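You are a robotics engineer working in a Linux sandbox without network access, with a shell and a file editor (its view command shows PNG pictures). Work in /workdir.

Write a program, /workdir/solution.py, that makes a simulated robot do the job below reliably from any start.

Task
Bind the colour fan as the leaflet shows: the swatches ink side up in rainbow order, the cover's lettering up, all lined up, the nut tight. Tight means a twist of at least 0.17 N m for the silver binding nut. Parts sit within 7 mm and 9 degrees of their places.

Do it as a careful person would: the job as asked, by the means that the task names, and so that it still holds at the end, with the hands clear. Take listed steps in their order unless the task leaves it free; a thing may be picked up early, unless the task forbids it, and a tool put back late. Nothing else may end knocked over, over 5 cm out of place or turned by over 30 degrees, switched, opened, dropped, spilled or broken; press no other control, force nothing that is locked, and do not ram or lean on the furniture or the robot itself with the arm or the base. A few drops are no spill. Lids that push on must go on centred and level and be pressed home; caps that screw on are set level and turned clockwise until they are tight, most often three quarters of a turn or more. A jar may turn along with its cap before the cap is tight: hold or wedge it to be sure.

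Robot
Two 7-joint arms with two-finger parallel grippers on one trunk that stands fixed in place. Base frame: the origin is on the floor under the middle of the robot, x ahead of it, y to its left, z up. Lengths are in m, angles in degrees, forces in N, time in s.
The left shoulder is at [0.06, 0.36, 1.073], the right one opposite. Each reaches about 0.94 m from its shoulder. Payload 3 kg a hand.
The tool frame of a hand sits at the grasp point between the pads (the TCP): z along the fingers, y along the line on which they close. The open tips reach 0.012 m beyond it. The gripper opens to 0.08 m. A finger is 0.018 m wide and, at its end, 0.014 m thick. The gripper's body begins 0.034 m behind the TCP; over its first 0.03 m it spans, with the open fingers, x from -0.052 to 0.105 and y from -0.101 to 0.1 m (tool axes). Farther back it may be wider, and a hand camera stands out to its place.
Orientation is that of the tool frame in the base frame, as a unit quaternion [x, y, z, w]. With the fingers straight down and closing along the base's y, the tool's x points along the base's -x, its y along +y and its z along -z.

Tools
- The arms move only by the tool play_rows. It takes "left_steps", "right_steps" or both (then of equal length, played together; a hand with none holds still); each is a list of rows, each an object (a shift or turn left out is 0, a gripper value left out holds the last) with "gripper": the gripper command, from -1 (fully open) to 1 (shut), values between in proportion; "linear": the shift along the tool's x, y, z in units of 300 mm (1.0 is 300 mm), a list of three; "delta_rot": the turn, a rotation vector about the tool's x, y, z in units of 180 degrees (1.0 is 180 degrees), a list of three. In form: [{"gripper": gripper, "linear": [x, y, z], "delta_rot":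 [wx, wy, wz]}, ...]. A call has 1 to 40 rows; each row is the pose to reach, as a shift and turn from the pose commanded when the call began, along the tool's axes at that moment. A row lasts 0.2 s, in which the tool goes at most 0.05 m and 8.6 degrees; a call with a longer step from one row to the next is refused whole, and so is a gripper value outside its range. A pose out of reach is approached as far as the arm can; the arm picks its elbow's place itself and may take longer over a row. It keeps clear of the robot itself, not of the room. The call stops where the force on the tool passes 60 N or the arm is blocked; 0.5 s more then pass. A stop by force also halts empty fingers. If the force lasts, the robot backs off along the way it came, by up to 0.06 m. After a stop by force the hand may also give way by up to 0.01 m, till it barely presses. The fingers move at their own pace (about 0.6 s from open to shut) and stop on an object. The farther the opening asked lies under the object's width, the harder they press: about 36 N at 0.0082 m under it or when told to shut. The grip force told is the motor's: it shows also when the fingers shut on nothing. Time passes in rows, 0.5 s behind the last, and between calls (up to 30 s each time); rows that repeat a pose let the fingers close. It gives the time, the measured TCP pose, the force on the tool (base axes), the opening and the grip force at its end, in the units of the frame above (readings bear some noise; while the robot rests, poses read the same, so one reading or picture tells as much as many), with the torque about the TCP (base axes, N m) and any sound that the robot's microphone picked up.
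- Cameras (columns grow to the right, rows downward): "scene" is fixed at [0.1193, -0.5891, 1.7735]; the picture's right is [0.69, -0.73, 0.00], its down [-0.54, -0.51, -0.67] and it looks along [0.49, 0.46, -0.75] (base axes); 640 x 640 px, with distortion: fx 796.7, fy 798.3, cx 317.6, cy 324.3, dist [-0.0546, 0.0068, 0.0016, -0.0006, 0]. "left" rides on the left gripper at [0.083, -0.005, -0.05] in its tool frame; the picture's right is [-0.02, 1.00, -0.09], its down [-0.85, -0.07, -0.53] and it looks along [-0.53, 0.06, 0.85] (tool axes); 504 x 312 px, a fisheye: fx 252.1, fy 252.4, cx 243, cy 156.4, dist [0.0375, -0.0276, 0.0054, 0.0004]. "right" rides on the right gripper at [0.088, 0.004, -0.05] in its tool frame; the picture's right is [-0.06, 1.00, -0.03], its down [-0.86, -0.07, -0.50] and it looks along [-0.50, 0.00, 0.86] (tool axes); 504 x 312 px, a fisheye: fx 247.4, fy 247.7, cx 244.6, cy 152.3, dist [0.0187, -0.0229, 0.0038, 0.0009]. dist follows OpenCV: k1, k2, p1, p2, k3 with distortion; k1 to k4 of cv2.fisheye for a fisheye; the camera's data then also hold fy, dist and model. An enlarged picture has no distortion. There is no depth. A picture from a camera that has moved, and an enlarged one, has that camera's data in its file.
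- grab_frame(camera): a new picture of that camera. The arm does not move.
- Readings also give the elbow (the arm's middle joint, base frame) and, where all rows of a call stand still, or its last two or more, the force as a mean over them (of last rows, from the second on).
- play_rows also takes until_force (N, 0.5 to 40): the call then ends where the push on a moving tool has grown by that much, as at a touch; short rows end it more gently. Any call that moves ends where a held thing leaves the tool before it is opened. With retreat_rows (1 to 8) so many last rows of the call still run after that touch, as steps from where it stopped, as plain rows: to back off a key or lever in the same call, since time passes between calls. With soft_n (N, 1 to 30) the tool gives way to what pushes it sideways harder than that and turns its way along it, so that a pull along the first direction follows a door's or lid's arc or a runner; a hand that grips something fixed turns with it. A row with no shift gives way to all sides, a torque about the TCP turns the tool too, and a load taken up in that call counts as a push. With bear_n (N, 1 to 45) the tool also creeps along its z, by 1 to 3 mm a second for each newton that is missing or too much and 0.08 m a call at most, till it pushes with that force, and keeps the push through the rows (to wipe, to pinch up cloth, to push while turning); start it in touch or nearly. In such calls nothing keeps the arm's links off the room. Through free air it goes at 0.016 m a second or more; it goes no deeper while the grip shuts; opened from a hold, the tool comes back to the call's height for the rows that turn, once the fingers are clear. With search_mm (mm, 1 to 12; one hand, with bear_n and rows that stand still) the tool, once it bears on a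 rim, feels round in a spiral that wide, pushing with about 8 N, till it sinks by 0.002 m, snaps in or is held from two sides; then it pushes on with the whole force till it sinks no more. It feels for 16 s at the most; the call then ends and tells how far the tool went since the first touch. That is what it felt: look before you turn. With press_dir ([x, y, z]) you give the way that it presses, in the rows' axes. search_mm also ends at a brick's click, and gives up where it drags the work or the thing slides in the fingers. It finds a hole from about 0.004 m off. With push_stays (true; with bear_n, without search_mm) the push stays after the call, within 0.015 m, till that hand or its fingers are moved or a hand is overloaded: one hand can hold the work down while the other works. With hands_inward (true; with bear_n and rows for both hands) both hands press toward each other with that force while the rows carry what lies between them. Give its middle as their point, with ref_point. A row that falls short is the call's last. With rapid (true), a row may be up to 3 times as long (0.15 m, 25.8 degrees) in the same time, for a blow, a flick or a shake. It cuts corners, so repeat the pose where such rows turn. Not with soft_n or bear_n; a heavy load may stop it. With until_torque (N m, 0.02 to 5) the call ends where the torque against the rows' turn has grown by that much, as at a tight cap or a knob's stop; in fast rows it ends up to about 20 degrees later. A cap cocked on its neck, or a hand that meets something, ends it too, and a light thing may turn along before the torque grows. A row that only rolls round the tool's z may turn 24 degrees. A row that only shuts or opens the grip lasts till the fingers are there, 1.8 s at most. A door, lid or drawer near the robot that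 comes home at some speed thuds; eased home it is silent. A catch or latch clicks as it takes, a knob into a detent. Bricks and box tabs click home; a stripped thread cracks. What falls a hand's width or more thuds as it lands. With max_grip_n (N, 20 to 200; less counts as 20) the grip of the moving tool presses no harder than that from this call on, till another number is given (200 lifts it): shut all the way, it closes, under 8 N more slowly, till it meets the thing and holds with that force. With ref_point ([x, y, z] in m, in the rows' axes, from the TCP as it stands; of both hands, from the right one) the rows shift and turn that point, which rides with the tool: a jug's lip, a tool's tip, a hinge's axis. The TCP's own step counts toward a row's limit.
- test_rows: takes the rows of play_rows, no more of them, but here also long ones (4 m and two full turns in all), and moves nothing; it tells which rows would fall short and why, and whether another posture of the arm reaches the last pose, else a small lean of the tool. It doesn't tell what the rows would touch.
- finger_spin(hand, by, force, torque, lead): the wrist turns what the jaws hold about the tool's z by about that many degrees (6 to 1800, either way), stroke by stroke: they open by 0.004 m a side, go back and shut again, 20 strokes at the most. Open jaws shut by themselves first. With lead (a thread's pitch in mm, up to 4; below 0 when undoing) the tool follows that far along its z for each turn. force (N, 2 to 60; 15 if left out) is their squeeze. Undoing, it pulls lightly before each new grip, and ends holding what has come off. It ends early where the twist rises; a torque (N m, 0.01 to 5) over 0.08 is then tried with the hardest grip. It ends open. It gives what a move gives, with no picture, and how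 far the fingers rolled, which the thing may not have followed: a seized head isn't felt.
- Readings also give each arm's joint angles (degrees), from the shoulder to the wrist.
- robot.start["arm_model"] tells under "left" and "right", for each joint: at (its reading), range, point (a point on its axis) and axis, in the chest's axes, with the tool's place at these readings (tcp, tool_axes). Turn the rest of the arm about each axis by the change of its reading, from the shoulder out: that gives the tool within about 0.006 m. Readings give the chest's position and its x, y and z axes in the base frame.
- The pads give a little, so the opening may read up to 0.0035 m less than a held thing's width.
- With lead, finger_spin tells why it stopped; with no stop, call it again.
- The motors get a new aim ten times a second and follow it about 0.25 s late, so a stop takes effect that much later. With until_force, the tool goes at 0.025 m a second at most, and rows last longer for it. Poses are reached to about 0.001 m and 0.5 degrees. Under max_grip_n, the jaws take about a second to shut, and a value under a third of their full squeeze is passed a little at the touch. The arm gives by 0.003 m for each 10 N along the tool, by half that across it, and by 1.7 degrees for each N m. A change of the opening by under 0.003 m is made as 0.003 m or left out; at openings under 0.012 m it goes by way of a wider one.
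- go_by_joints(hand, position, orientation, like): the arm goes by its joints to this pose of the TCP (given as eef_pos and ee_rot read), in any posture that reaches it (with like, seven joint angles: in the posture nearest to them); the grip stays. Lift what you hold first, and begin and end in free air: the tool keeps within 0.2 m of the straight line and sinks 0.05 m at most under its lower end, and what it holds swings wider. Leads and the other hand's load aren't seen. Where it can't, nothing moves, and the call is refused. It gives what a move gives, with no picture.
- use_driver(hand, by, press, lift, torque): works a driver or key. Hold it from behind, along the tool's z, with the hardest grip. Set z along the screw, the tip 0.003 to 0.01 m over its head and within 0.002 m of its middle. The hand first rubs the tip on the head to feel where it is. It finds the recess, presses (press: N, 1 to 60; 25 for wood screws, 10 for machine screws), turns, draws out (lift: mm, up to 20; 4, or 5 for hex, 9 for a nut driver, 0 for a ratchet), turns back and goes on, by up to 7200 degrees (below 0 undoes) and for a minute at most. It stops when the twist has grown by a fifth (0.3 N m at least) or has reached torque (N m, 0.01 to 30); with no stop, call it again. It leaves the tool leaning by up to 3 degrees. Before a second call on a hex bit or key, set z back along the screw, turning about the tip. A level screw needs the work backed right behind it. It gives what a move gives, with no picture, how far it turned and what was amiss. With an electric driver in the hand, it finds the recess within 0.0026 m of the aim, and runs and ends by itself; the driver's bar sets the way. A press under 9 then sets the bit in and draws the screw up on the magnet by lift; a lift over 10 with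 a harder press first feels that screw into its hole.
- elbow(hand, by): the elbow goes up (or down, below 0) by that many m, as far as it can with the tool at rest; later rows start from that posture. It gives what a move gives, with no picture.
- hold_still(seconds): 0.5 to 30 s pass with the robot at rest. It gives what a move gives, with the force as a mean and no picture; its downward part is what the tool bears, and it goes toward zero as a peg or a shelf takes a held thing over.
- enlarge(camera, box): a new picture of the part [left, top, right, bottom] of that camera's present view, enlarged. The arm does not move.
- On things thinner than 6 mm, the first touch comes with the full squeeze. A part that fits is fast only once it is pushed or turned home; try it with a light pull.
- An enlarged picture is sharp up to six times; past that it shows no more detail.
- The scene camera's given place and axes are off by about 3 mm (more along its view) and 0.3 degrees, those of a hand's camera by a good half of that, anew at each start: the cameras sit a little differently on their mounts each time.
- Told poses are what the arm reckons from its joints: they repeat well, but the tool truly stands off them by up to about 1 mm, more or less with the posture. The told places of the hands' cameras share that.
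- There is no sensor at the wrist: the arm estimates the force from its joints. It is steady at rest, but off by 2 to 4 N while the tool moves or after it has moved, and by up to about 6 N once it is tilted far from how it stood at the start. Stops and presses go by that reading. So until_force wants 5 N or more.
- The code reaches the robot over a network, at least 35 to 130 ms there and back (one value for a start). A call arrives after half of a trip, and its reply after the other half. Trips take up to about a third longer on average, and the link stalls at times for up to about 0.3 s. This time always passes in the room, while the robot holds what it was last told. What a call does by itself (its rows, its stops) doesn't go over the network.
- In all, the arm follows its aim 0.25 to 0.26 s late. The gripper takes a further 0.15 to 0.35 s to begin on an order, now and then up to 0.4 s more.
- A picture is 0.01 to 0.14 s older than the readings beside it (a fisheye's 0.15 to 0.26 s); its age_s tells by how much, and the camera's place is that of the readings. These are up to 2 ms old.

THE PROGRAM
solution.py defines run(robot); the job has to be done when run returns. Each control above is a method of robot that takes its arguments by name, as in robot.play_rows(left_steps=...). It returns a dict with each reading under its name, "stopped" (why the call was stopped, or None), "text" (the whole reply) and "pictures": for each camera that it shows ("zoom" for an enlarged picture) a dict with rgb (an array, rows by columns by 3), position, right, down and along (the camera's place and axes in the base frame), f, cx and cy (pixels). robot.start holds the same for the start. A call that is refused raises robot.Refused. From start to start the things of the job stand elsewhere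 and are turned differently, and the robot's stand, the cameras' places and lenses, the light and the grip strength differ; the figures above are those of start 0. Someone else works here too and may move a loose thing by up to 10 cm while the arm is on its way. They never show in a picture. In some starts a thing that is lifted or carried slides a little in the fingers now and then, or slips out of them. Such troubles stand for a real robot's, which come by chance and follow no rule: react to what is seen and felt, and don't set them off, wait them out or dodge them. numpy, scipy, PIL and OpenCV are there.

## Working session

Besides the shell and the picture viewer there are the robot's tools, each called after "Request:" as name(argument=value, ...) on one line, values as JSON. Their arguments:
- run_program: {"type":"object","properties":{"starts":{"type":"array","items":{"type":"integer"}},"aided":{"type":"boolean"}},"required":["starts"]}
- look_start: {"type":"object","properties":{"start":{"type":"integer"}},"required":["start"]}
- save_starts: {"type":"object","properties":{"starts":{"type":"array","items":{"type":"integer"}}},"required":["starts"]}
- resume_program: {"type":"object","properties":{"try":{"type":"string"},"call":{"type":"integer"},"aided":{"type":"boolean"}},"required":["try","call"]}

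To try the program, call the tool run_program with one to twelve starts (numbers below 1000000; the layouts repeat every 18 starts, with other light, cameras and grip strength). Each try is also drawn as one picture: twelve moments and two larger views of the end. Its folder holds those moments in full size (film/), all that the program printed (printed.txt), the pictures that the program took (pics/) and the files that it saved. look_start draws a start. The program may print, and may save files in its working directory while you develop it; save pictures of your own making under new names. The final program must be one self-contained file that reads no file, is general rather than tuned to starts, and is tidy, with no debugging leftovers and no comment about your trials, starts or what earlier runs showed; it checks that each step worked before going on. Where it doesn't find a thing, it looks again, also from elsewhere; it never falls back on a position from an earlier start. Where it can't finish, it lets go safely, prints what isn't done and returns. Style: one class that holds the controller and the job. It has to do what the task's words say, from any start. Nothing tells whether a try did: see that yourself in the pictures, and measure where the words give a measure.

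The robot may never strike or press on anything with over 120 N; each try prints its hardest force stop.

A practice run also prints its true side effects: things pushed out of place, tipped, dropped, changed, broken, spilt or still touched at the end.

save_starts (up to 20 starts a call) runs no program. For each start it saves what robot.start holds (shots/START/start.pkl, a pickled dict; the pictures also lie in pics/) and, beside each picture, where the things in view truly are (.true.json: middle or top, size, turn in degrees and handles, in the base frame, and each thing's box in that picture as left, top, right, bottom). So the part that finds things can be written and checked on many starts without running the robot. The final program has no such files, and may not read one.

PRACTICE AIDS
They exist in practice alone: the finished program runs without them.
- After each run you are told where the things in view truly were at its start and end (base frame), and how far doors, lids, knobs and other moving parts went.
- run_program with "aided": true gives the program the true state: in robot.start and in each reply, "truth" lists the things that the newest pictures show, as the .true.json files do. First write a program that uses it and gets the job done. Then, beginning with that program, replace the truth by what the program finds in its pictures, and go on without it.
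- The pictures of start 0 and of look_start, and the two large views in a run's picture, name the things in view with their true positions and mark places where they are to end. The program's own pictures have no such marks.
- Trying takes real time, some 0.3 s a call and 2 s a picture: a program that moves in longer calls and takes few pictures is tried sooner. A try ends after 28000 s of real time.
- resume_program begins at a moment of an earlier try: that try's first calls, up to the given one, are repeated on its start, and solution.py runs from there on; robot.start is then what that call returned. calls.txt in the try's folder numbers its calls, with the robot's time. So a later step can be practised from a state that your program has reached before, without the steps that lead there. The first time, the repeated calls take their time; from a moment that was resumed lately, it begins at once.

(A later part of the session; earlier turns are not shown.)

```bash
cd /workdir && cat src/f_class.py
```

```text
class Trouble(Exception):
    """A step did not work out."""


class FanBinder:
    """Controls the two arms and does the job."""

    def __init__(self, robot):
        self.robot = robot
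        self.reading = robot.start
        self.aim = {hand: self.tool(hand) for hand in HANDS}
        self.mount = {}
        self.last_view = None
        self.camera_error = {hand: np.zeros(3) for hand in HANDS}
        self.table_tints = {hand: [] for hand in HANDS}
        self.table = float(np.mean(WORK_HEIGHTS))
        self.area = lattice(np.arange(*WORK_DEPTHS, CELL), np.arange(*WORK_WIDTHS, CELL), [self.table])[:, :, 0]
        self.allowed = np.ones(self.area.shape[:2], bool)
        self.bare = (np.abs(self.area[..., 0] - 0.74) < 0.1) & (np.abs(self.area[..., 1]) < 0.55)
        self.leaflet = np.zeros((0, 3))
        self.racks = np.zeros(self.area.shape[:2], bool)
        self.scale = 1.0
        self.widths = []
        self.parts = {}
        self.handled = set()
        self.stacked = [BACK]
        self.stack_moved = False
        self.skew = 0.0
        self.fanned = False
        self.nut_on = False
        self.strokes = 0
        self.held = dict.fromkeys(HANDS)
        self.room_to_open = dict.fromkeys(HANDS, 0.08)
        self.failed_grips = []
        self.cleared = []

    # Moving

    def call(self, control, **arguments):
        try:
            reply = getattr(self.robot, control)(**arguments)
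        except self.robot.Refused as refusal:
            raise Trouble(f"the robot refused a step ({refusal})") from refusal
        if "left_eef_pos" in reply:
            self.reading = reply
        return reply

    def tool(self, hand):
        return frame(self.reading[f"{hand}_eef_pos"], Rotation.from_quat(self.reading[f"{hand}_ee_rot"]).as_matrix())

    def opening(self, hand):
        return self.reading[f"{hand}_width"]

    def move(self, hand, goal, step=0.04, settle=0, **options):
        """Moves a hand on a straight line, turning within its wrist's range. Tells whether it got there."""
        start = self.aim[hand]
        (lean_a, roll_a, _), (lean_b, roll_b, _) = lean_and_roll(hand, start), lean_and_roll(hand, goal)
        swing = np.hypot(roll_b - roll_a, np.degrees(np.linalg.norm(lean_b - lean_a)))
        length = np.linalg.norm(goal.p - start.p)
        count = int(np.clip(np.ceil(max(length / step, swing / 8.1)), 1, 40))
        rows = []
        for part in ([k / count for k in range(1, count + 1)] + [1.0] * settle)[:40]:
            axes = (Rotation.from_rotvec(lean_a + part * (lean_b - lean_a)).as_matrix()
                    @ turn("z", roll_a + part * (roll_b - roll_a)) @ DOWN)
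            rows.append({"linear": ((goal.p - start.p) @ start.R * part / 0.3).tolist(),
                         "delta_rot": (Rotation.from_matrix(start.R.T @ axes).as_rotvec() / np.pi).tolist()})
        stopped = self.call("play_rows", **{f"{hand}_steps": rows}, **options)["stopped"]
        tool = self.tool(hand)
        miss = np.linalg.norm(tool.p - goal.p)
        arrived = not stopped and miss < 0.008 + 0.02 * length and angle_between(tool.R, goal.R) < 3
        # Rows count from the commanded pose, which is not told, so it is tracked and drawn toward the measured one.
        pull = 0.2 if arrived and miss < 0.003 else 1.0
        drift = Rotation.from_rotvec(pull * Rotation.from_matrix(goal.R.T @ tool.R).as_rotvec())
        self.aim[hand] = frame(goal.p + pull * (tool.p - goal.p), goal.R @ drift.as_matrix())
        load = self.held[hand]
        if load and ("left the tool" in (stopped or "") or self.opening(hand) < load.width - 0.005):
            self.held[hand] = None
            self.parts[load.name] = absolute(shifted(tool, (self.table + 0.012 - tool.p[2]) * UP), load)
            raise Trouble(f"the {load.name} slipped out of the fingers")
        if not arrived and not options:
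            raise Trouble(f"the {hand} arm was held up")
        return arrived

    def feel(self, hand, goal, step):
        """Moves slowly and stops at a touch, which counts if it is felt twice. Tells whether the way was free."""
        for attempt in range(5):
            before = self.tool(hand).p
            if self.move(hand, goal, step, until_force=5):
                return True
            gone, to_go = np.linalg.norm(self.tool(hand).p - [before, goal.p], axis=1)
            if to_go < 0.003 or (attempt and gone < 0.001):
                break
        return False

    def rise(self, hand, height=TRAVEL_HEIGHT):
        missing = self.table + height - self.aim[hand].p[2]
        if missing > 0.002:
            self.move(hand, shifted(self.aim[hand], missing * UP), 0.02)

    def park(self, hand):
        """Takes a hand to its rest, and sets the arm's posture right, since that wanders over many moves."""
        rest = frame([0.42, 0.55 * SIDE[hand], self.table + 0.22], DOWN)
        if np.linalg.norm(self.aim[hand].p - rest.p) > 0.05:
            self.rise(hand)
            self.move(hand, rest)
        if self.posture_error(hand) > 20 and not self.held[hand]:
            self.set_posture(hand, REST_JOINTS)

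    def set_posture(self, hand, joints):
        """Brings an arm as near to some joint angles as its hand's pose allows, if the robot finds a way."""
        pose = self.aim[hand]
        with suppress(Trouble):
            self.call("go_by_joints", hand=hand, position=pose.p.tolist(), like=joints,
                      orientation=Rotation.from_matrix(pose.R).as_quat().tolist())
            self.aim[hand] = self.tool(hand)

    def posture_error(self, hand):
        """How far the upper arm is rolled from where the elbow points straight up."""
        return abs(self.reading[f"{hand}_joint angles"][2])

    def travel(self, hand, goal):
        """Goes to a pose over the top of the things on the table, with the other hand out of the way."""
        self.park(OTHER[hand])
        self.rise(hand)
        missing = self.table + TRAVEL_HEIGHT - goal.p[2]
        if missing > 0:
            self.move(hand, shifted(goal, missing * UP))
        self.move(hand, goal, 0.015 if missing > 0 else 0.04, settle=2)

    def jaws(self, hand, opening):
        self.call("play_rows", **{f"{hand}_steps": [gripper_command(opening)]})
        if self.opening(hand) < opening + 0.003:
            self.room_to_open[hand] = opening
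        return self.opening(hand)

    def holding_at(self, hand, pose):
        """The tool pose that brings what a hand holds to a pose."""
        axes = pose.R @ self.held[hand].R.T
        return frame(pose.p - axes @ self.held[hand].p, axes)

    # Seeing

    def look(self, hand):
        picture = self.call("enlarge", camera=hand, box=[94, 0, 394, 300])["pictures"]["zoom"]
        axes = Rotation.from_matrix(np.stack([picture[key] for key in ("right", "down", "along")], 1)).as_matrix()
        camera = frame(picture["position"], axes)
        tool = absolute(camera, self.mount.setdefault(hand, relative(camera, self.tool(hand))))
        camera = shifted(camera, -tool.R @ self.camera_error[hand])
        bare = self.area[::3, ::3][self.bare[::3, ::3]]
        self.last_view = make_view(picture, camera, tool, self.opening(hand), bare, self.table_tints[hand])
        self.table_tints[hand].append(self.last_view.table)
        return self.last_view

    def sweep(self, hand, x=0.58, ys=(0.08, 0.25, 0.42)):
        """Views of a hand's half of the table."""
        self.jaws(hand, 0.06)
        views = []
        for y in ys:
            self.travel(hand, frame([x, y * SIDE[hand], self.table + 0.255], DOWN))
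            views.append(self.look(hand))
        return views

    def calibrate(self, hand, views):
        """Corrects a camera's told place by where it sees its own hand's pads."""
        errors = []
        for view in views:
            pads = fit_shape([unmasked(view)], view.tool.p, pad_outline, [0.0064] * 3, dark=True)
            errors.append(relative(view.tool, pads).p)
        self.camera_error[hand] += np.median(errors, axis=0)
        for view in views:
            view.p -= view.tool.R @ np.median(errors, axis=0)

    def survey(self):
        """Measures the table, the parts' size and the leaflet's place, and finds the parts."""
        views = []
        for hand in HANDS:
            self.rise(hand, 0.22)
        for hand in HANDS:
            own = self.sweep(hand)
            self.calibrate(hand, own)
            views += own
        self.area[..., 2] = swatch_level(views, self.area) - 0.004
        plates = [find_plate(views, name, self.area, self.allowed, 1.0) for name in SWATCHES]
        plates = [fit_plate(showing(views, face(plate)), plate, (0.004, 0.003, 0.002, 0.002, 0.001), "any size")
                  for plate in plates if plate and len(showing(views, face(plate))) > 1]
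        if len(plates) < 3:
            raise Trouble("the swatches were not found")
        self.scale = float(np.median([plate.scale for plate in plates])) + OUTLINE_SHRINK
        top = np.percentile([plate.p[2] for plate in plates], 70)
        self.table = self.area[..., 2] = float(top - RACK_TOP - THICKNESS[ORDER[0]])
        leaflet = find_leaflet(views, self.area)
        if leaflet:
            x, y, _ = np.moveaxis((self.area - leaflet.p) @ leaflet.R, -1, 0)
            self.allowed = (x < -0.003) | (np.abs(y) > 0.26 + x)
            sheet = lattice([-0.006], np.arange(-0.26, 0.26, 0.012), np.arange(0, 0.14, 0.012)).reshape(-1, 3)
            self.leaflet = place(leaflet, sheet + np.outer(sheet[:, 2], [LEAFLET_LEAN, 0, 0]))
        self.map_table(views)
        self.touch_table()
        self.map_table(views)

    def map_table(self, views):
        """Notes where the parts lie and where the table is bare. The table's front face has the colour of its top."""
        self.note(views)
        self.bare = overhead(views, "table", self.area) > 0.3
        if BACK in self.parts:
            self.bare |= (beyond(self.parts[BACK], self.area) < 0.014) & ~self.racks
        underside = overhead(views, "table", self.area - TABLE_THICKNESS * UP) > 0.3
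        self.bare &= np.maximum.accumulate(underside, axis=0) & self.allowed

    def touch_table(self):
        """Feels the table's height with shut fingers, at a bare spot."""
        worth = self.room(None) - 0.03 * np.linalg.norm(self.area[..., :2] - [0.6, -0.2], axis=-1)
        spot = self.area[np.unravel_index(worth.argmax(), worth.shape)]
        hand = "left" if spot[1] > 0 else "right"
        self.jaws(hand, 0.0)
        self.travel(hand, frame(spot + (TIP + 0.015) * UP, DOWN))
        if self.feel(hand, shifted(self.aim[hand], -0.03 * UP), 0.002):
            raise Trouble("the table was not felt")
        self.table = self.area[..., 2] = float(self.tool(hand).p[2] - TIP)
        self.rise(hand)
        self.jaws(hand, 0.06)

    def loose(self):
        """Names of the parts that lie in the open: the top of the stack and what is still to go on it."""
        gone = self.stacked[:-1] + [load.name for load in self.held.values() if load] + [NUT] * self.nut_on
        return [name for name in (BACK, *ORDER, NUT) if name not in gone]

    def laid_flat(self, views, plate, height):
        """Fits a level plate with its top at a height over the table. Its misfit tells if its size looks wrong."""
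        flat = fit_plate(views, levelled(at_level(views[0], plate, self.table + height)), freedom="at its height")
        flat.misfit, flat.scale = abs(flat.scale / self.scale - 1), self.scale
        return flat

    def settle(self, views, plate):
        """Corrects a plate's pose by what it must be resting on."""
        if plate.name in self.stacked:
            return self.laid_flat(views, plate, self.stack_height())
        thickness, bases = THICKNESS[plate.name] * self.scale, [0.0, RACK_TOP]
        if self.stacked[-1] in self.parts and beyond(self.top, plate.p) < 0:
            bases.append(self.stack_height())
        flat = min((self.laid_flat(views, plate, base + thickness) for base in bases), key=lambda flat: flat.misfit)
        if flat.misfit < 0.035 and flat.support > plate.support - 0.05:
            return flat
        sunk = self.table + thickness - face(plate)[:, 2].min()
        return at_level(views[0], plate, plate.p[2] + sunk) if sunk > -0.003 else plate

    def cells_around(self, point, reach):
        middle = np.clip(np.round((point - self.area[0, 0])[:2] / CELL).astype(int), 0, self.allowed.shape)
        return tuple(slice(max(0, index - round(reach / CELL)), index + round(reach / CELL)) for index in middle)

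    def note(self, views, wanted=None):
        """Notes the parts and racks that views show, on the whole table or around a wanted part. Gives their names."""
        around = self.parts[wanted].p if wanted else None
        cells = self.cells_around(around, 0.18) if wanted else np.s_[:, :]
        area, allowed, racks = self.area[cells], self.allowed[cells], self.racks[cells]
        rails = area + RACK_TOP * UP
        wood = (overhead(views, "wood", rails) > 0.6) & allowed
        found = []
        for name in self.loose():
            by_the_way = wanted and name != wanted and name in self.parts
            if name == NUT:
                elsewhere = by_the_way and np.linalg.norm(self.parts[NUT].p - around) > 0.06
                part = None if elsewhere else find_nut(views, area, allowed, self.scale)
            else:
                level = self.stack_height() if name in self.stacked else 0.011
                part = find_plate(views, name, area + level * UP, allowed, self.scale)
                if part is None and name in self.handled and name not in self.stacked:
                    part = find_plate(views, name, area + level * UP, allowed, self.scale, face_down=True)
                whole = showing(views, face(part), 0.97 if by_the_way else 0.8) if part else []
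                part = self.settle(whole, part) if whole else None
                if part:
                    wood &= beyond(part, rails) > 0.004
                    if by_the_way and not outdates(whole, part, self.parts[name]):
                        continue
            if part:
                if name == self.stacked[-1] != BACK and part.R[:, 0] @ self.top.R[:, 0] < 0:
                    part.R = part.R @ turn("z", 180)
                self.parts[name] = part
                found.append(name)
        if wanted and self.stacked[-1] in self.parts:
            wood &= racks | (np.linalg.norm(rails - self.post(), axis=-1) > 0.055)
        visible = sum(seen(view, view.clear, rails) for view in views) > 0.99
        racks[visible] = wood[visible]
        return found

    def viewpoint(self, point, aside=0):
        """A free hand, and a pose from which its camera has a good view of a point of the table."""
        target = np.array([*point[:2], np.clip(point[2], self.table + 0.01, self.table + 0.035)])
        hands = sorted((hand for hand in HANDS if not self.held[hand]),
                       key=lambda hand: np.linalg.norm(point - SHOULDER[hand]))
< truncated lines 293-577 >
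...rt, -0.005 * UP), 0.002)
            self.move(hand, shifted(self.aim[hand], push.way), 0.004, bear_n=6)
        else:
            if not self.feel(hand, start, 0.002):
                self.move(hand, shifted(self.aim[hand], 0.001 * UP))
            self.move(hand, shifted(self.aim[hand], push.way + 0.006 * unit(push.way)), 0.003, until_force=8)
            self.move(hand, shifted(self.aim[hand], 0.002 * UP - 0.003 * unit(push.way)))
        self.rise(hand)

    def clearing_cost(self, plate, name):
        """A cost for carrying off a plate's neighbour: by how well that can be taken, and then the plate itself."""
        neighbour = self.parts.pop(name)
        push = self.choose_push(plate)
        cost = 4 + min(self.prospect(plate), push.cost if push else np.inf) + 5 * self.cleared.count(name)
        self.parts[name] = neighbour
        if name == NUT or name in self.stacked:
            return cost + 1 + 4 * (name in self.stacked and beyond(neighbour, plate.p) < 0)
        grip = self.plate_grip(neighbour)
        return cost + grip.cost / 2 if grip else np.inf

    def clear_away(self, plate, name):
        """Carries a plate's neighbour to a free spot."""
        def stack_cost(pose):
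            too_near = max(0.0, HAND_SPAN - np.linalg.norm(mouth(pose) - plate.p))
            return min(3.0, self.work_strain(pose)) + strain(hand, self.holding_at(hand, pose)) + 60 * too_near

        self.cleared.append(name)
        if name == NUT:
            self.put_down(self.fetch_nut())
        elif name in self.stacked:
            headings = heading(self.find(name).R) + np.array([0, -15, 15])
            hand = self.take_stack()
            self.put_down(hand, self.choose_spot(self.top, headings, stack_cost))
            self.find(name)
        else:
            neighbour = self.find(name)
            grip = self.plate_grip(neighbour)
            if grip:
                self.put_down(self.take(neighbour, grip))

    def make_room(self, plate, limit):
        """Shifts a plate or carries off what is in its way, if that costs less than a limit. Tells whether it did."""
        near = [name for name in self.loose() if name != plate.name and name in self.parts
                and np.linalg.norm(self.parts[name].p - plate.p) < 0.14]
        clearing, name = min(((self.clearing_cost(plate, name), name) for name in near), default=(np.inf, None))
        push = self.choose_push(plate)
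        if push and push.cost < min(limit, clearing):
            self.push(plate, push)
        elif clearing < limit:
            self.clear_away(plate, name)
        else:
            return False
        self.failed_grips = [failed for failed in self.failed_grips if not failed.width]
        return True

    def turn_over(self, giver):
        """Passes the part in hand to the other hand, which takes it from its other face. Gives that hand."""
        taker, middle = OTHER[giver], self.area[self.bare & (np.abs(self.area[..., 1]) < 0.08)]
        meeting = [min(0.69, np.median(middle[:, 0])), 0, self.table + 0.24]
        self.travel(giver, frame(meeting, turn("x", -90 * SIDE[giver]) @ DOWN))
        part, pose = (absolute(self.tool(giver), pose) for pose in counter_grip(self.held[giver], SIDE[giver]))
        self.jaws(taker, part.width + 0.018)
        self.move(taker, shifted(pose, -0.15 * pose.R[:, 2]))
        self.move(taker, pose, 0.012, settle=2)
        if abs(self.jaws(taker, part.width - 0.012) - part.width) > 0.003:
            raise Trouble(f"the other hand did not get hold of the {part.name}")
        self.held = {giver: None, taker: relative(self.tool(taker), part)}
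        self.jaws(giver, part.width + 0.018)
        self.move(giver, shifted(self.aim[giver], -0.1 * self.aim[giver].R[:, 2]), 0.02)
        self.park(giver)
        self.move(taker, frame(meeting, DOWN))
        return taker

    def fetch(self, name):
        """Takes a plate so that it can go on the post, making room or setting it down for a new grip if need be."""
        for _ in range(8):
            plate = self.find(name)
            grip = self.plate_grip(plate, extra=lambda hand, pose: 4 * (self.feed_strain(hand, self.top) > 1))
            hardness = grip.cost + 2 * sum(failed.width > 0 for failed in self.failed_grips) if grip else np.inf
            if hardness > 8 and self.make_room(plate, hardness):
                continue
            if grip is None:
                raise Trouble(f"the fingers cannot get at the {name}")
            hand = self.take(plate, grip)
            self.check_load(hand)
            if plate.face_down:
                hand = self.turn_over(hand)
            elif can_thread(self.held[hand], 0.003) and self.feed_strain(hand, self.top) <= 1:
                return hand
            self.put_down(hand)
            self.prepare_stack()
        raise Trouble(f"no good hold on the {name} was found")

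    # Stacking

    def take_stack(self, extra=lambda hand, pose: 0):
        """Takes the stack by its post, or by its sides once the nut is on."""
        if self.nut_on:
            hand = self.line_up(self.side_poses(self.top), extra)
            self.lift(hand, self.top)
            return hand
        height = max(POST_TOP * self.scale - self.stack_height() - 0.003, 0.012)
        grips = round_grips(np.array([HOLE_X * self.scale, 0, height]), 2 * POST_SHAPE[0, 0] * self.scale)
        grip = self.choose_grip(self.top, grips, (0.008,), extra)
        if grip is None:
            raise Trouble("the back cover is out of reach")
        return self.take(self.top, grip)

    def place_stack(self):
        """Carries the stack to where both arms can work on it, unless it lies there already."""
        def work_cost(pose):
            return 3 * self.work_strain(pose) ** 2

        def relay_cost(pose):
            return min(9.0, work_cost(pose)) + strain(hand, self.holding_at(hand, pose))

        for attempt in range(4):
            top = self.find(self.stacked[-1])
            headings = [yaw for yaw in STACK_HEADINGS if not self.nut_on or yaw * heading(top.R) >= 0]
            spot, room = self.choose_spot(top, headings, work_cost), self.room(top.name)
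            if work_cost(top) + self.cramp(room, top) < work_cost(spot) + self.cramp(room, spot) + 1.0 + attempt:
                self.stack_moved = False
                return
            hand = self.take_stack(lambda either, pose: min(5.0, strain(either, absolute(spot, relative(top, pose)))))
            if strain(hand, self.holding_at(hand, spot)) > 1:
                spot = self.choose_spot(spot, [*headings, heading(top.R)], relay_cost)
            self.put_down(hand, spot)
        raise Trouble("the back cover does not stay where both arms reach it")

    def over_post(self, hand, post, height, back=0.0, across=0.0):
        """The tool pose that holds a part lined up with the stack, its hole's mouth over or beside the post."""
        load, axes = self.held[hand], levelled(self.top).R
        if not can_thread(load, 0.006):
            raise Trouble(f"the {load.name} has slid in the fingers")
        tool = axes @ load.R.T
        if angle_between(tool, self.aim[hand].R) < 1:
            tool = self.aim[hand].R
        return frame(post + axes @ [-back, across, height] - tool @ mouth(load), tool)

    def fit_post(self, views, guess, reach):
        return fit_shape(views, guess, round_outline(POST_SHAPE * self.scale, above=-0.01), (reach, reach, 0.0016))

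    def sight_post(self, views):
        """Fits the stack and its post to views. Gives the post's top, or None if the stack is not there."""
        top = fit_plate(views, levelled(self.top), freedom="level")
        if top.support < 0.45:
            return None
        self.parts[top.name] = top
        guess = place(top, [HOLE_X * self.scale, 0, POST_TOP * self.scale - self.stack_height()])
        near, far = (self.fit_post(views, guess, reach) for reach in (0.0008, 0.004))
        post = far if far.support > near.support + 0.08 else near
        if post.support > 0.45:
            return post.p
        return guess if top.support > 0.55 and post.support > 0.2 else None

    def locate_post(self, hand):
        """Looks at the post past the side of the part in hand and past its end, keeping away from the table's edge."""
        back = 0.05 if self.held[hand].name == NUT else 0.0
        self.travel(hand, self.over_post(hand, self.post(), 0.012, back, np.copysign(0.042, self.top.R[0, 1])))
        first = self.check_load(hand)
        self.move(hand, self.over_post(hand, self.post(), 0.012, max(back, 0.036)), settle=2)
        post = self.sight_post([first, self.check_load(hand)])
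        if post is None:
            self.stack_moved = True
            self.rise(hand, 0.2)
            self.note([self.check_load(hand)], self.top.name)
            raise Trouble("the stack is not where it was")
        return post

    def aim_at_post(self, hand, post):
        """Brings the hole of the part in hand just over the post's top."""
        lag = np.zeros(3)
        self.move(hand, self.over_post(hand, post, 0.012))
        for _ in range(4):
            self.move(hand, shifted(self.over_post(hand, post, 0.007), lag), 0.006)
            self.move(hand, shifted(self.over_post(hand, post, 0.0018), lag), 0.002, settle=1)
            miss = post - mouth(absolute(self.check_load(hand).tool, self.held[hand]))
            if np.linalg.norm(miss[:2]) < 0.0004:
                break
            lag = (self.aim[hand].p - self.over_post(hand, post, 0).p + 0.85 * miss) * [1, 1, 0]

    def thread(self, hand):
        """Lowers the plate in hand over the post and onto the stack."""
        for _ in range(5):
            post = self.locate_post(hand)
            self.aim_at_post(hand, post)
            free = self.feel(hand, shifted(self.aim[hand], -0.009 * UP), 0.001)
            plate = absolute(self.check_load(hand).tool, self.held[hand])
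            if free and place(plate, [HOLE_X * self.scale, 0, 0])[2] < post[2] - 0.001:
                drop = plate.p[2] - self.table - self.stack_height() - THICKNESS[plate.name] * self.scale
                self.feel(hand, shifted(self.aim[hand], -drop * UP), 0.002)
                return
            self.move(hand, shifted(self.aim[hand], 0.018 * UP), 0.003)
        raise Trouble("the hole did not go over the post")

    def prepare_stack(self):
        if self.stack_moved or self.work_strain(self.top) > 1:
            self.place_stack()
        if self.fanned or abs(self.skew) > MAX_SKEW:
            self.square()

    def on_post(self, plate):
        """Whether the last view shows the post in a plate's hole, at either of its ends."""
        for yaw in (0, 180) if plate.name in self.handled else ():
            end = changed(plate, R=plate.R @ turn("z", yaw))
            off = mouth(end) - self.post()
            needed = np.interp(np.linalg.norm(off[:2]), [0.005, 0.008, 0.11, 0.15], [0.28, 0.47, 0.5, 1.0])
            if off[2] < -0.002 and self.fit_post([self.last_view], mouth(end) - off[2] * UP, 0.0016).support > needed:
                plate.R = end.R
                return True
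        return False

    def press_down(self):
        """Strips what hangs on the post down onto the stack, with a finger on each side of the post."""
        centre = np.array([HOLE_X * self.scale, 0, TIP])
        grips = [grip for grip in round_grips(centre, 0.01) if grip.cost == 0]
        grip = self.choose_grip(shifted(self.top, 0.05 * UP), grips, (0.003,))
        if grip is None:
            raise Trouble("the post is out of reach")
        pose = absolute(self.top, grip)
        self.jaws(grip.hand, grip.opening)
        self.travel(grip.hand, shifted(pose, (self.post()[2] - self.top.p[2] + 0.003) * UP))
        self.feel(grip.hand, pose, 0.002)
        self.rise(grip.hand)

    def look_at_laid(self, hand, name):
        """Looks at a plate that was just let go over the stack."""
        self.rise(hand, 0.11)
        view = self.look(hand)
        rough = fit_plate([view], self.parts[name], (0.012, 0.008, 0.005, 0.003))
        plate = self.laid_flat([view], rough, self.stack_height() + THICKNESS[name] * self.scale)
        if plate.support < 0.5 or plate.misfit > 0.035:
            return self.find(name)
        self.parts[name] = plate
        return plate

    def add_plate(self, name):
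        """Puts one more plate on the post and checks that it lies on the stack."""
        plate = self.find(name) if name in self.handled else None
        if plate is None or not self.on_post(plate):
            self.prepare_stack()
            hand = self.fetch(name)
            self.thread(hand)
            self.release(hand)
            plate = self.look_at_laid(hand, name)
            if not self.on_post(plate):
                self.stack_moved = True
                raise Trouble(f"the {name} did not stay on the post")
        if mouth(plate)[2] > self.table + self.stack_height() + 0.005:
            self.press_down()
            raise Trouble(f"the {name} does not lie flat on the stack")
        self.skew += wrap(heading(plate.R) - heading(self.top.R))
        self.stacked.append(name)
        self.failed_grips, self.cleared = [], []

#NUT
    # The job

    def let_go(self):
        """Opens fingers that hold the fan, lifts the hands clear and puts down what they carry."""
        for hand in HANDS:
            if not self.held[hand] and self.reading[f"{hand}_grasp_force"] > 5 and self.opening(hand) > 0.004:
                self.jaws(hand, max(self.room_to_open[hand], self.opening(hand) + 0.008))
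        upper, lower = sorted(HANDS, key=lambda hand: -self.aim[hand].p[2])
        if np.linalg.norm(self.aim[upper].p - self.aim[lower].p) < 0.25:
            self.park(upper)
        for hand in (lower, upper):
            self.rise(hand)
            if self.held[hand]:
                self.put_down(hand)

    def persist(self, step, *arguments):
        """Does a step, beginning it anew when it runs into trouble. Gives the last trouble if it never works."""
        trouble = None
        for _ in range(8):
            try:
                if trouble:
                    self.let_go()
                step(*arguments)
                return None
            except Trouble as error:
                trouble = error
        return trouble

    def run(self):
        steps = [("finding the parts", self.survey), ("placing the back cover", self.place_stack),
                 *((f"adding the {name}", self.add_plate, name) for name in ORDER),
                 ("binding the fan with the nut", self.bind)]
        for index, (_, *step) in enumerate(steps):
            trouble = self.persist(*step)
            if trouble:
                print(f"Stopped because {trouble}. Not done: {', '.join(step[0] for step in steps[index:])}.")
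                break
        self.persist(self.let_go)
        for hand in HANDS:
            self.persist(self.park, hand)


def run(robot):
    FanBinder(robot).run()
```

```bash
cd /workdir && sed -n 290,580p src/f_class.py
```

```text
        target = np.array([*point[:2], np.clip(point[2], self.table + 0.01, self.table + 0.035)])
        hands = sorted((hand for hand in HANDS if not self.held[hand]),
                       key=lambda hand: np.linalg.norm(point - SHOULDER[hand]))
        for pitch, distance in ((0, 0.095), (10, 0.095), (20, 0.1), (30, 0.11), (30, 0.2), (30, 0.3)):
            for hand in hands:
                axes = turn("z", azimuth(hand, point)) @ turn("y", -pitch) @ turn("z", aside) @ DOWN
                pose = frame(target - distance * axes[:, 2], axes)
                if strain(hand, pose) < 0.8 and free_advance(pose, 0.08, self.leaflet, self.table, 0.01) > 0.01:
                    return hand, pose
        raise Trouble("a part lies out of reach")

    def look_at(self, point, aside):
        hand, pose = self.viewpoint(point, aside)
        if self.posture_error(hand) > 45:
            self.park(hand)
        self.travel(hand, pose)
        return self.look(hand)

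    def find(self, name):
        """Looks at a part from close by, from several sides if in doubt; searches the table if it has gone."""
        for search in (None, (0.58, (0.08, 0.25, 0.42)), (0.5, (0.0, 0.17, 0.34, 0.55))):
            if search:
                self.note([view for hand in HANDS if not self.held[hand] for view in self.sweep(hand, *search)])
            doubtful = []
            for aside in (0, 40, -80, 90) if name in self.parts else ():
                expected = self.parts[name].p
                found = name in self.note([self.look_at(expected, aside)], name)
                part = self.parts[name]
                if found and np.linalg.norm((part.p - expected)[:2]) < 0.04:
                    if part.support > (0.25 if name == NUT else 0.8):
                        return part
                    if part.support > 0.6:
                        doubtful.append(part)
            if doubtful:
                self.parts[name] = max(doubtful, key=lambda part: part.support)
                return self.parts[name]
        raise Trouble(f"the {name} was not found")

    @property
    def top(self):
        return self.parts[self.stacked[-1]]

    def stack_height(self):
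        return sum(THICKNESS[name] for name in self.stacked) * self.scale

    def post(self):
        """The middle of the post's top."""
        return np.array([*place(self.top, [HOLE_X * self.scale, 0, 0])[:2], self.table + POST_TOP * self.scale])

    # Planning

    def obstacles(self, without):
        """Points on the tops of all that stands on the table, but for one part."""
        clouds = [self.leaflet, self.area[self.racks] + RACK_TOP * UP]
        for name in self.loose():
            if name in self.parts and name != without:
                part = self.parts[name]
                disc = np.concatenate([NUT_RADIUS * ring(16), 0.005 * ring(6)])
                clouds.append(part.p + (disc + NUT_TOP * UP) * self.scale if name == NUT else face(part) + 0.0015 * UP)
                if name == self.stacked[-1]:
                    clouds.append(self.post() + (disc + 0.014 * UP if self.nut_on else 0.006 * ring(6)))
        return np.concatenate(clouds)

    def choose_grip(self, part, grips, gaps, extra=lambda hand, pose: 0):
        """The cheapest of some grips on a part that a hand reaches and has room for, with a gap beside each finger."""
        obstacles = self.obstacles(part.name)
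        obstacles = obstacles[np.linalg.norm(obstacles - part.p, axis=1) < 0.22]
        best, lowest = None, np.inf
        for grip in sorted(grips, key=lambda grip: grip.cost):
            if grip.cost >= lowest:
                break
            pose = absolute(part, grip)
            effort, hand = min((strain(hand, pose) + extra(hand, pose) + np.linalg.norm(pose.p - SHOULDER[hand]), hand)
                               for hand in HANDS)
            effort += 2 * sum(np.linalg.norm(pose.p - failed.p) < 0.008 and pose.R[:, 1] @ failed.R[:, 1] > 0.8
                              for failed in self.failed_grips)
            for gap in gaps if effort < np.inf else ():
                opening = grip.width + 2 * gap if grip.width else 0.0
                short = max(0.0, -free_advance(pose, opening, obstacles, self.table, min(gap, 0.004)))
                cost = grip.cost + effort + (0.0018 / gap) ** 2 + 2 * (short / grip.spare) ** 2
                if short < grip.spare and cost < lowest:
                    best, lowest = changed(grip, hand=hand, opening=opening, cost=cost), cost
        return best

    def plate_grip(self, plate, gaps=(0.004, 0.0027, 0.0016), extra=lambda hand, pose: 0):
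        """The best grip on a plate that catches no other plate lying under it, or None."""
        def single(grip):
            pose = absolute(plate, grip)
            x, _, z = ((others - pose.p) @ pose.R).T
            return not np.any((np.abs(x) < 0.011) & (z < TIP + 0.002))

        names = [name for name in self.loose() if name in self.parts and name not in (plate.name, NUT)]
        others = np.concatenate([np.zeros((0, 3)), *(face(self.parts[name]) for name in names)])
        others = others[beyond(plate, others) < -0.003]
        return self.choose_grip(plate, filter(single, plate_grips(plate)), gaps, extra)

    def from_edge(self, point):
        """How far a point lies behind the table's front edge."""
        return point[0] - self.area[self.bare & (np.abs(self.area[..., 1] - point[1]) < 0.03), 0].min(initial=point[0])

    def room(self, without):
        """For each cell, how much room there is around it. The table's edge may be nearer than an obstacle."""
        free = np.ones(self.bare.shape, np.uint8)
        cells = np.round((self.obstacles(without) - self.area[0, 0])[:, :2] / CELL).astype(int)
        free[tuple(np.clip(cells, 0, np.array(free.shape) - 1).T)] = 0
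        to_obstacle, to_edge = (cv2.distanceTransform(mask, cv2.DIST_L2, 5) * CELL
                                for mask in (free, np.uint8(self.bare)))
        return np.minimum(to_obstacle, np.interp(to_edge, [0, 0.03, 0.08], [-0.03, 0.051, 0.056])).astype(np.float32)

    def cramp(self, room, pose):
        """A cost for the room that a part and the fingers beside it lack at a pose."""
        along_plate = [(-0.045, 0.05), (-0.02, 0.055), (0.01, 0.05), (0.045, 0.04)]
        needs = np.array([(0, 0.05)] if pose.name == NUT else along_plate)
        cells = (place(pose, np.outer(needs[:, 0], [1, 0, 0])) - self.area[0, 0])[:, 1::-1] / CELL
        return 200 * float(np.max(needs[:, 1] - sample(room, cells), initial=0))

    def choose_spot(self, part, headings, cost):
        """The best free place on the table for a part, by a cost of its pose there."""
        room = self.room(part.name)
        height = self.stack_height() if part.name == self.stacked[-1] else THICKNESS.get(part.name, 0) * self.scale
        poses = [frame(point + height * UP, axes, name=part.name, scale=self.scale)
                 for axes in (turn("z", yaw) for yaw in headings)
                 for point in self.area[::3, ::3][room[::3, ::3] > 0.035]]
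        best, lowest = None, np.inf
        for first, index in sorted((self.cramp(room, pose) + 2 * np.linalg.norm((pose.p - part.p)[:2]), index)
                                   for index, pose in enumerate(poses)):
            if first >= lowest:
                break
            total = first + cost(poses[index])
            if total < lowest:
                best, lowest = poses[index], total
        if best is None:
            raise Trouble(f"there is no free place for the {part.name}")
        return best

    def feed_strain(self, hand, pose):
        """How hard it is for an arm to bring parts to a stack at a pose."""
        points = [(0.045, 0, 0.055)] + [(-0.01, -0.04, 0.055), (-0.01, 0.04, 0.055)] * (not self.nut_on)
        return max(strain(hand, self.on_fan(pose, point, FLIP)) for point in points)

    def work_strain(self, pose):
        """How hard a stack at a pose is to work on. Both arms bring parts to it, then each takes one end of it."""
        holder, hold = self.tail_grip(pose)
        feeding = max(self.feed_strain(hand, pose) for hand in HANDS if hand != holder or not self.nut_on)
        crosswise = np.degrees(np.arcsin(min(1.0, abs(pose.R[1, 0]))))
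        return max(strain(holder, hold), feeding, (70 - crosswise) / 20)

    def on_fan(self, top, point, axes):
        """A pose given in the frame that lies on the table under a stack's top plate."""
        return absolute(levelled(frame([*top.p[:2], self.table], top.R)), frame(point, axes))

    def tail_grip(self, top):
        """The hand that holds the fan's free end while the nut is turned, and its pose, leaning away from the nut."""
        pose = self.on_fan(top, [0.009 - LENGTH * self.scale / 2, 0, 0.0165], DOWN @ turn("y", -20))
        return "left" if top.R[1, 0] < 0 else "right", pose

    # Taking and putting down

    def reach_for(self, part, grip):
        """Brings the open fingers just over a part. The grip counts as failed until they have shut on it."""
        self.jaws(grip.hand, grip.opening)
        self.travel(grip.hand, absolute(absolute(part, grip), frame([0, 0, -0.035], np.eye(3))))
        self.failed_grips.append(absolute(part, grip))
        return grip.hand

    def take(self, part, grip):
        """Looks at a part once more from just over it, and takes it. Gives the hand."""
        hand = self.reach_for(part, grip)
        view = self.look(hand)
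        again = fit_nut([view], part, 0.006) if part.name == NUT else self.settle([view], fit_plate([view], part))
        if again.support < (0.2 if part.name == NUT else 0.6) or np.linalg.norm(again.p - part.p) > 0.006:
            raise Trouble(f"the {part.name} is not where it was")
        self.parts[part.name] = again
        self.grasp(again, grip)
        return hand

    def grasp(self, part, grip):
        """Goes down beside a part, shuts the fingers on it and lifts it."""
        hand, pose = grip.hand, absolute(part, grip)
        self.move(hand, shifted(pose, -0.02 * pose.R[:, 2]), 0.008)
        self.feel(hand, pose, 0.002)
        if relative(self.tool(hand), pose).p[2] > grip.spare + 0.0005:
            raise Trouble(f"the fingers did not get beside the {part.name}")
        width = self.jaws(hand, max(0.0, grip.width - 0.012))
        if abs(width + 0.001 - grip.width) > 0.003:
            self.jaws(hand, grip.opening)
            raise Trouble(f"the fingers missed the {part.name}")
        self.failed_grips.pop()
        if part.name in ORDER and part.name not in self.stacked:
            self.gauge(hand)
        self.lift(hand, part)

    def gauge(self, hand):
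        """Takes the parts' scale from the width of the plates that the fingers have held."""
        self.widths.append(self.opening(hand) + PAD_GIVE)
        self.scale = float(np.median(self.widths)) / WIDTH
        for part in self.parts.values():
            part.scale = self.scale

    def hold(self, hand, part):
        self.handled.add(part.name)
        self.held[hand] = changed(relative(self.tool(hand), part), width=self.opening(hand))

    def lift(self, hand, part):
        self.hold(hand, part)
        self.move(hand, shifted(self.aim[hand], 0.012 * UP), 0.004)
        self.rise(hand)

    def clings(self, hand, load):
        """Looks whether a plate that was let go hangs on a finger."""
        view = self.look(hand)
        plate = fit_plate([view], absolute(view.tool, load))
        return plate.support > 0.8 and relative(view.tool, plate).p[2] < load.p[2] + 0.008

    def release(self, hand):
        """Opens the fingers and lifts them off a part. A plate that clings to them is set down once more."""
        pose, load, self.held[hand] = self.aim[hand], self.held[hand], None
        self.parts[load.name] = absolute(self.tool(hand), load)
        for tries_left in reversed(range(5)):
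            self.jaws(hand, load.width + 0.01)
            self.move(hand, shifted(pose, 0.015 * UP), 0.005)
            if not tries_left or self.nut_on or load.width < 0.8 * WIDTH or not self.clings(hand, load):
                break
            self.feel(hand, pose, 0.003)
            self.jaws(hand, load.width - 0.012)
        self.rise(hand)

    def spot_strain(self, pose):
        """How hard it is to take a part again that lies at a pose, where tall things may be in the hand's way."""
        grip = absolute(pose, frame([-0.008, 0, TIP], FLIP))
        obstacles = self.obstacles(pose.name)
        tall = obstacles[obstacles[:, 2] > self.table + 0.03] + GRIP_DEPTH * UP
        blocked = free_advance(grip, 0.05, tall, self.table, 0.004) < -0.001
        near_post = max(0.0, HAND_SPAN - np.linalg.norm((pose.p - self.post())[:2]))
        return 2 * min(strain(hand, grip) for hand in HANDS) + 4 * blocked + 60 * near_post

    def put_down(self, hand, spot=None):
        """Sets what a hand holds on the table: at a given spot, or nearby where it is easy to take again."""
        if spot is None:
            part = absolute(self.tool(hand), self.held[hand])
            spot = self.choose_spot(part, heading(part.R) + np.array([0, -30, 30, -60, 60]),
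                                    lambda pose: 2 * strain(hand, self.holding_at(hand, pose)) + self.spot_strain(pose))
        pose = self.holding_at(hand, spot)
        self.travel(hand, shifted(pose, 0.045 * UP))
        self.feel(hand, shifted(pose, -0.005 * UP), 0.003)
        self.release(hand)

    def check_load(self, hand):
        """Looks how a part lies in the hand. Gives the view, with the part masked out."""
        view, load = self.look(hand), self.held[hand]
        part = (fit_held_nut if load.name == NUT else fit_held_plate)(view, absolute(view.tool, load))
        if part is None:
            raise Trouble(f"the {load.name} does not lie in the hand as it should")
        self.held[hand] = changed(relative(view.tool, part), width=load.width)
        return view

    def prospect(self, plate):
        """How hard a plate would be to take at a pose, or on the table under it if nothing holds it up there."""
        flat = levelled(changed(plate, p=[*plate.p[:2], self.table + THICKNESS[plate.name] * self.scale]))
        grip = self.plate_grip(flat if beyond(flat, self.obstacles(plate.name)).min() > -0.003 else plate, (0.003,))
        return min(12, grip.cost) if grip else 12

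    def outlook(self, plate, way):
        """A cost for shifting a plate: by what it would run into, and how well it could be taken then."""
        moved, obstacles = shifted(plate, way), self.obstacles(plate.name)
        start, *swept = (beyond(levelled(shifted(plate, part * way)), obstacles) for part in (0, 0.3, 0.6, 1))
        blocked = np.any((np.min(swept, axis=0) < -0.001) & (start > 0) & (obstacles[:, 2] > plate.p[2]))
        if self.from_edge(moved.p) < min(self.from_edge(plate.p), 0.13 if blocked else 0.05):
            return np.inf
        return self.prospect(moved) + 6 * blocked

    def choose_push(self, plate):
        """The best way to drag a plate that lies flat on the table, or to push one that does not; else None."""
        flat = face(plate)[:, 2].max() < self.table + 0.006
        pushes, outlook = [], {}
        for push in (plate_drags if flat else plate_pushes)(plate):
            if tuple(push.way) not in outlook:
                outlook[tuple(push.way)] = self.outlook(plate, push.way)
            pushes.append(changed(relative(plate, push), cost=push.cost + outlook[tuple(push.way)], on_top=flat))
        return self.choose_grip(plate, pushes, (0.003, 0.001))

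    def push(self, plate, push):
        hand, start = push.hand, absolute(plate, push)
        self.failed_grips.append(start)
        self.jaws(hand, 0.0)
        self.travel(hand, shifted(start, 0.025 * UP))
        if push.on_top:
            self.feel(hand, shifted(start, -0.005 * UP), 0.002)
            self.move(hand, shifted(self.aim[hand], push.way), 0.004, bear_n=6)
        else:
            if not self.feel(hand, start, 0.002):
```

```bash
cd /workdir && cat x_skew.py; cat lg.sh; cat dg.sh; diff src_v5/g_nut.py src/g_nut.py; ls -d runs/058* 2>/dev/null || ls -d */058*
```

```text
class Skewed(Dev):
    def thread(s,hand):
        super().thread(hand); n=len(s.stacked)
        if n in (1,3,4,6,8):
            a={1:10,3:-12,4:18,6:-9,8:11}[n]; c=s.post(); t=s.aim[hand]; R=turn('z',a)
            s.move(hand,shifted(t,0.002*UP)); s.move(hand,frame(c+R@(t.p-c)+0.002*UP,R@t.R),0.002); log('SKEWED',a)
    def square(s):
        super().square(); s.T={}
        for h in HANDS: s.call('grab_frame',camera=h)
        log('YAWS',[s.T[n]['yaw'] for n in s.stacked if n in s.T])
def run(robot):
    d=Skewed(robot); Dev.t0+=200
    try: d.run()
    except Exception: log('CRASH',traceback.format_exc()); d.save()
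    log('END',d.reading['clock'],d.stacked)
# lg.sh RUNDIR FROM TO : compact log between two calls
sed -n "/#$2 /,/#$3 /p" runs/$1/log.txt | sed 's/play_rows //; s/ Mz[^ ]*//; s/stopped in row \([0-9]*\) ([a-z ]*): the/STOP\1/; s/^ *//' | cut -c1-${4:-135}
# dg.sh RUNDIR PATTERN N : digest of events from the first line matching PATTERN
awk "/$2/{f=1} f" runs/$1/log.txt | grep -E "find.* ->|choose|TROUBLE|PUSH|CLEAR_|PUT_|ADD_|DROP|TURN_|SOUND|GAVE|clearing|SQUARE|BIND|TIGHTEN" | sed 's/^ *//; s/ mis=[0-9.e-]*//; s/\(PUSH\|CLEAR_AWAY\) <[^>]*>/\1/; s/\([0-9]\)\.[0-9]\([] ]\)/\1\2/g; s/play_rows.*SOUND/SOUND/' | cut -c1-120 | head -${3:-30}
7,10c7,12
<     def side_poses(self):
<         """Poses for pinching the foot of the stack."""
<         return [self.on_fan(self.top, [along, 0, TIP + 0.0025 + pitch / 10000], axes @ turn("y", -pitch))
<                 for along in np.arange(-0.04, 0.011, 0.01) for axes, pitch in ((FLIP, 0), (DOWN, 0), (DOWN, 14))]
---
>     def side_poses(self, top):
>         """Poses for pinching the stack. Without the nut only the tips touch it, as a pad's ribs may catch a swatch."""
>         height = TIP + (0.0025 if self.nut_on else self.stack_height() - 0.006)
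>         leans = [(FLIP, 0), (DOWN, 0)] + [(DOWN, 14)] * self.nut_on
>         return [self.on_fan(top, [along, 0, height + pitch / 10000], axes @ turn("y", -pitch))
>                 for along in np.arange(-0.04, 0.031, 0.01) for axes, pitch in leans]
28c30
<         for height in (0, self.stack_height() - 0.019) if self.stack_height() > 0.02 else ():
---
>         for height in (0, self.stack_height() - 0.019) if self.nut_on else ():
36,38c38,43
<         """Lines the plates up."""
<         self.line_up(self.side_poses())
<         self.let_go()
---
>         """Turns the plates about the post into line with the back cover."""
>         turned = changed(self.top, R=turn("z", -self.skew) @ levelled(self.top).R)
>         in_line = shifted(turned, (mouth(self.top) - mouth(turned)) * [1, 1, 0])
>         hand = self.line_up(self.side_poses(in_line))
>         self.hold(hand, in_line)
>         self.release(hand)
67c72
<         """Stands a fallen nut on its base: from its top by way of the other hand, from its side by setting it down tipped."""
---
>         """Stands a fallen nut on its base: from its top by way of the other hand, from its side by tipping it."""
73,74c78,79
<             grips = [changed(grip, cost=4 - grip.cost, spare=0.007) for grip in round_grips(0 * UP, width, (0, -12, -24))
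<                      if abs(heading(grip.R)) < 1]
---
>             grips = [changed(grip, cost=4 - grip.cost, spare=0.007)
>                      for grip in round_grips(0 * UP, width, (0, -12, -24)) if abs(heading(grip.R)) < 1]
82c87,88
<             tipped = self.nut_grip(spot, round_grips(0 * UP, width, (40,)), lambda either, pose: -pose.R[0, 2] if either == hand else np.inf)
---
>             tipped = self.nut_grip(spot, round_grips(0 * UP, width, (40,)),
>                                    lambda either, pose: -pose.R[0, 2] if either == hand else np.inf)
141c147,148
<         nut = fit_shape([self.last_view], hole + 0.005 * UP, round_outline(NUT_SHAPE * self.scale), (0.0016, 0.0016, 0.0072))
---
>         outline = round_outline(NUT_SHAPE * self.scale)
>         nut = fit_shape([self.last_view], hole + 0.005 * UP, outline, (0.0016, 0.0016, 0.0072))
151c158,159
<             rows = [gripper_command(2 * NUT_RADIUS * self.scale + 0.009), *rows, rows[-1], {**rows[-1], **gripper_command(0.012)}]
---
>             opened, shut = gripper_command(2 * NUT_RADIUS * self.scale + 0.009), gripper_command(0.012)
>             rows = [opened, *rows, rows[-1], {**rows[-1], **shut}]
234c242,243
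<             return cramp - 400 * min(0.05, self.from_edge(self.top.p + way)) + strain(hand, shifted(self.aim[hand], way))
---
>             inward = min(0.05, self.from_edge(self.top.p + way))
>             return cramp - 400 * inward + strain(hand, shifted(self.aim[hand], way))
runs/058_start155
runs/058_start159
runs/058_start163
runs/058_start170
```

```bash
cd /workdir && grep -n -E "SKEWED|YAWS|TROUBLE|SQUARE|ADD_|BIND|TIGHTEN" runs/058_start170/log.txt | cut -c1-150 | head -50; sed -n 1,91p src/a_head.py
```

```text
50:ADD_PLATE purple
93:SKEWED 10
102:ADD_PLATE blue
103: SQUARE
114:YAWS [70.0, 80.0]
154:ADD_PLATE teal
198:SKEWED -12
207:ADD_PLATE green
208: SQUARE
219:YAWS [69.0, 79.0, 79.0, 69.0]
255:SKEWED 18
264:ADD_PLATE yellow
265: SQUARE
273:TROUBLE square the plates could not be lined up # 224 v 53
276:ADD_PLATE yellow
277: SQUARE
284:TROUBLE square the plates could not be lined up # 231 v 53
287:ADD_PLATE yellow
288: SQUARE
299:YAWS [72.0, 81.0, 81.0, 68.0, 81.0]
340:ADD_PLATE orange
383:SKEWED -9
392:ADD_PLATE red
393: SQUARE
405:YAWS [72.0, 82.0, 79.0, 67.0, 78.0, 82.0, 77.0]
448:ADD_PLATE front cover
484:SKEWED 11
493:BIND
498: SQUARE
509:YAWS [71.0, 80.0, 78.0, 64.0, 80.0, 86.0, 80.0, 77.0, 85.0]
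530:TROUBLE seat the nut slipped out of the fingers # 428 v 100
531:BIND
643: TIGHTEN
652:TROUBLE tighten the plates could not be lined up # 538 v 124
654:BIND
662: SQUARE
678:YAWS [86.0, 87.0, 81.0, 68.0, -28.0, -28.0, -30.0, -32.0, -20.0]
679: TIGHTEN
688:TROUBLE tighten the plates could not be lined up # 566 v 126
690:BIND
711:TROUBLE take the front cover is not where it was # 589 v 135
713:BIND
734:TROUBLE take the front cover is not where it was # 612 v 144
736:BIND
757:TROUBLE take the front cover is not where it was # 635 v 153
759:BIND
778:TROUBLE take the front cover is not where it was # 656 v 162
"""Binds the colour fan: seven swatches and the front cover go onto the back cover's post, then the nut."""
from contextlib import suppress
from types import SimpleNamespace

import cv2
import numpy as np
from scipy.spatial.transform import Rotation

SWATCHES = ("purple", "blue", "teal", "green", "yellow", "orange", "red")
BACK, FRONT, NUT = "back cover", "front cover", "nut"
ORDER = (*SWATCHES, FRONT)
HANDS = ("left", "right")
OTHER = {"left": "right", "right": "left"}
SIDE = {"left": 1, "right": -1}
UP = np.array([0.0, 0.0, 1.0])
FLIP = np.diag([1.0, -1.0, -1.0])
DOWN = np.diag([-1.0, 1.0, -1.0])

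# The parts' shapes in m at a scale of 1; the scale itself is measured.
# A plate's frame lies in the middle of its top face, with x toward the hole or post and z up.
LENGTH, WIDTH, CORNER = 0.120, 0.040, 0.005
HOLE_X, HOLE_RADIUS = 0.044, 0.0043
THICKNESS = {**dict.fromkeys(SWATCHES, 0.003), FRONT: 0.004, BACK: 0.008}
FAN_HEIGHT = sum(THICKNESS.values())
POST_TOP = 0.0443
POST_SHAPE = np.array([(0.004, -0.014), (0.004, -0.001), (0.0032, 0.0)])
NUT_RADIUS, NUT_RIM, NUT_TOP = 0.0125, 0.0125, 0.018
NUT_SHAPE = np.array([(0.0127, 0), (0.0127, 0.0127), (0.0107, 0.015), (0.0061, 0.0175), (0.001, 0.0183)])
# The table, the racks and the leaflet do not go with that scale.
TABLE_THICKNESS = 0.03
RACK_TOP = 0.0143
LEAFLET_LEAN = 0.72

# Edges of a black finger pad that its hand's camera sees, in the tool frame with the jaws shut.
PAD_EDGES = np.array([[(0.009, 0.0095, -0.003), (0.009, 0.0095, 0.008)],
                      [(0.009, 0.008, 0.0097), (0.009, 0.001, 0.0097)]])

# Colours against the table's: log(R/G) and log(B/G), their spread along and across
# that direction, then log brightness and its spread.
COLOURS = {
    "purple": (0.42, 0.78, 0.22, 0.07, -0.25, 0.45),
    "blue": (-0.23, 0.57, 0.17, 0.07, -0.2, 0.45),
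    "teal": (-0.75, 0.12, 0.24, 0.07, -0.25, 0.45),
    "green": (-0.43, -0.45, 0.22, 0.06, -0.3, 0.45),
    "yellow": (0.16, -0.85, 0.22, 0.05, -0.1, 0.4),
    "orange": (0.49, -0.39, 0.15, 0.07, -0.15, 0.3),
    "red": (0.81, 0.08, 0.2, 0.07, -0.3, 0.45),
    "brown": (0.31, -0.10, 0.06, 0.06, -0.7, 0.3),
    "wood": (0.25, -0.32, 0.08, 0.04, -0.15, 0.35),
    "grey": (0.07, 0.11, 0.05, 0.04, -0.3, 0.8),
    "table": (0.0, -0.001, 0.04, 0.04, -0.1, 0.35),
}
# What glare makes of a swatch's colour.
GLARE = {"orange": "brown", "yellow": "wood"}

# A plate's outline looks smaller in a picture by this part of its size.
OUTLINE_SHRINK = 0.006
# How far a fit may change a plate's place (3), turn (3) and scale, and the width of its edges in pixels.
LEEWAY = {
    "free": (0.005, 0.005, 0.003, 0.1, 0.1, 0.1, 0, 0),
    "any size": (0.005, 0.005, 0.003, 0.1, 0.1, 0.1, 0.02, 0.3),
    "level": (0.005, 0.005, 0.003, 0, 0, 0.1, 0, 0),
    "at its height": (0.005, 0.005, 0, 0, 0, 0.1, 0.02, 0.3),
}

# How far the fingertips reach beyond the grasp point, and how far aside of it the hand needs room.
TIP, HAND_SPAN = 0.012, 0.125
SHOULDER = {hand: np.array([0.06, 0.36 * SIDE[hand], 1.073]) for hand in HANDS}
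# How much narrower a held thing reads.
PAD_GIVE = 0.00135
# Arm postures: at rest, and with the elbow out, which keeps the holding wrist away from the turning one.
REST_JOINTS = [-28, -14, 0, 153, 0, 41, -28]
HOLD_JOINTS = [-32, 48, 52, 112, -25, 40, -80]

# The part of the room that is searched: cell size, then the ranges of x, y and z.
CELL = 0.003
WORK_DEPTHS, WORK_WIDTHS, WORK_HEIGHTS = (0.46, 1.12), (-0.72, 0.72), (0.66, 0.83)
TRAVEL_HEIGHT = 0.09
GRIP_DEPTH = 0.008
# A plate that lies more degrees than this off the back cover is lined up at once.
MAX_SKEW = 7
STACK_HEADINGS = (96, 103, 110, 117, -96, -103, -110, -117)

# The turning hand swings this many degrees each way beside the holding one, and quickly for so many strokes at most.
HALF_STROKE, QUICK_STROKES = 35, 35
# Twists in N m: what counts as tight, where a quick and a slow stroke end, and how far a reading is commonly off.
TIGHT_TWIST, SNUG_TWIST, FULL_TWIST, TWIST_ERROR = 0.17, 0.35, 0.52, 0.09
# With this grip in N, the pads slip on the nut before it is overtightened.
NUT_GRIP = 50
```

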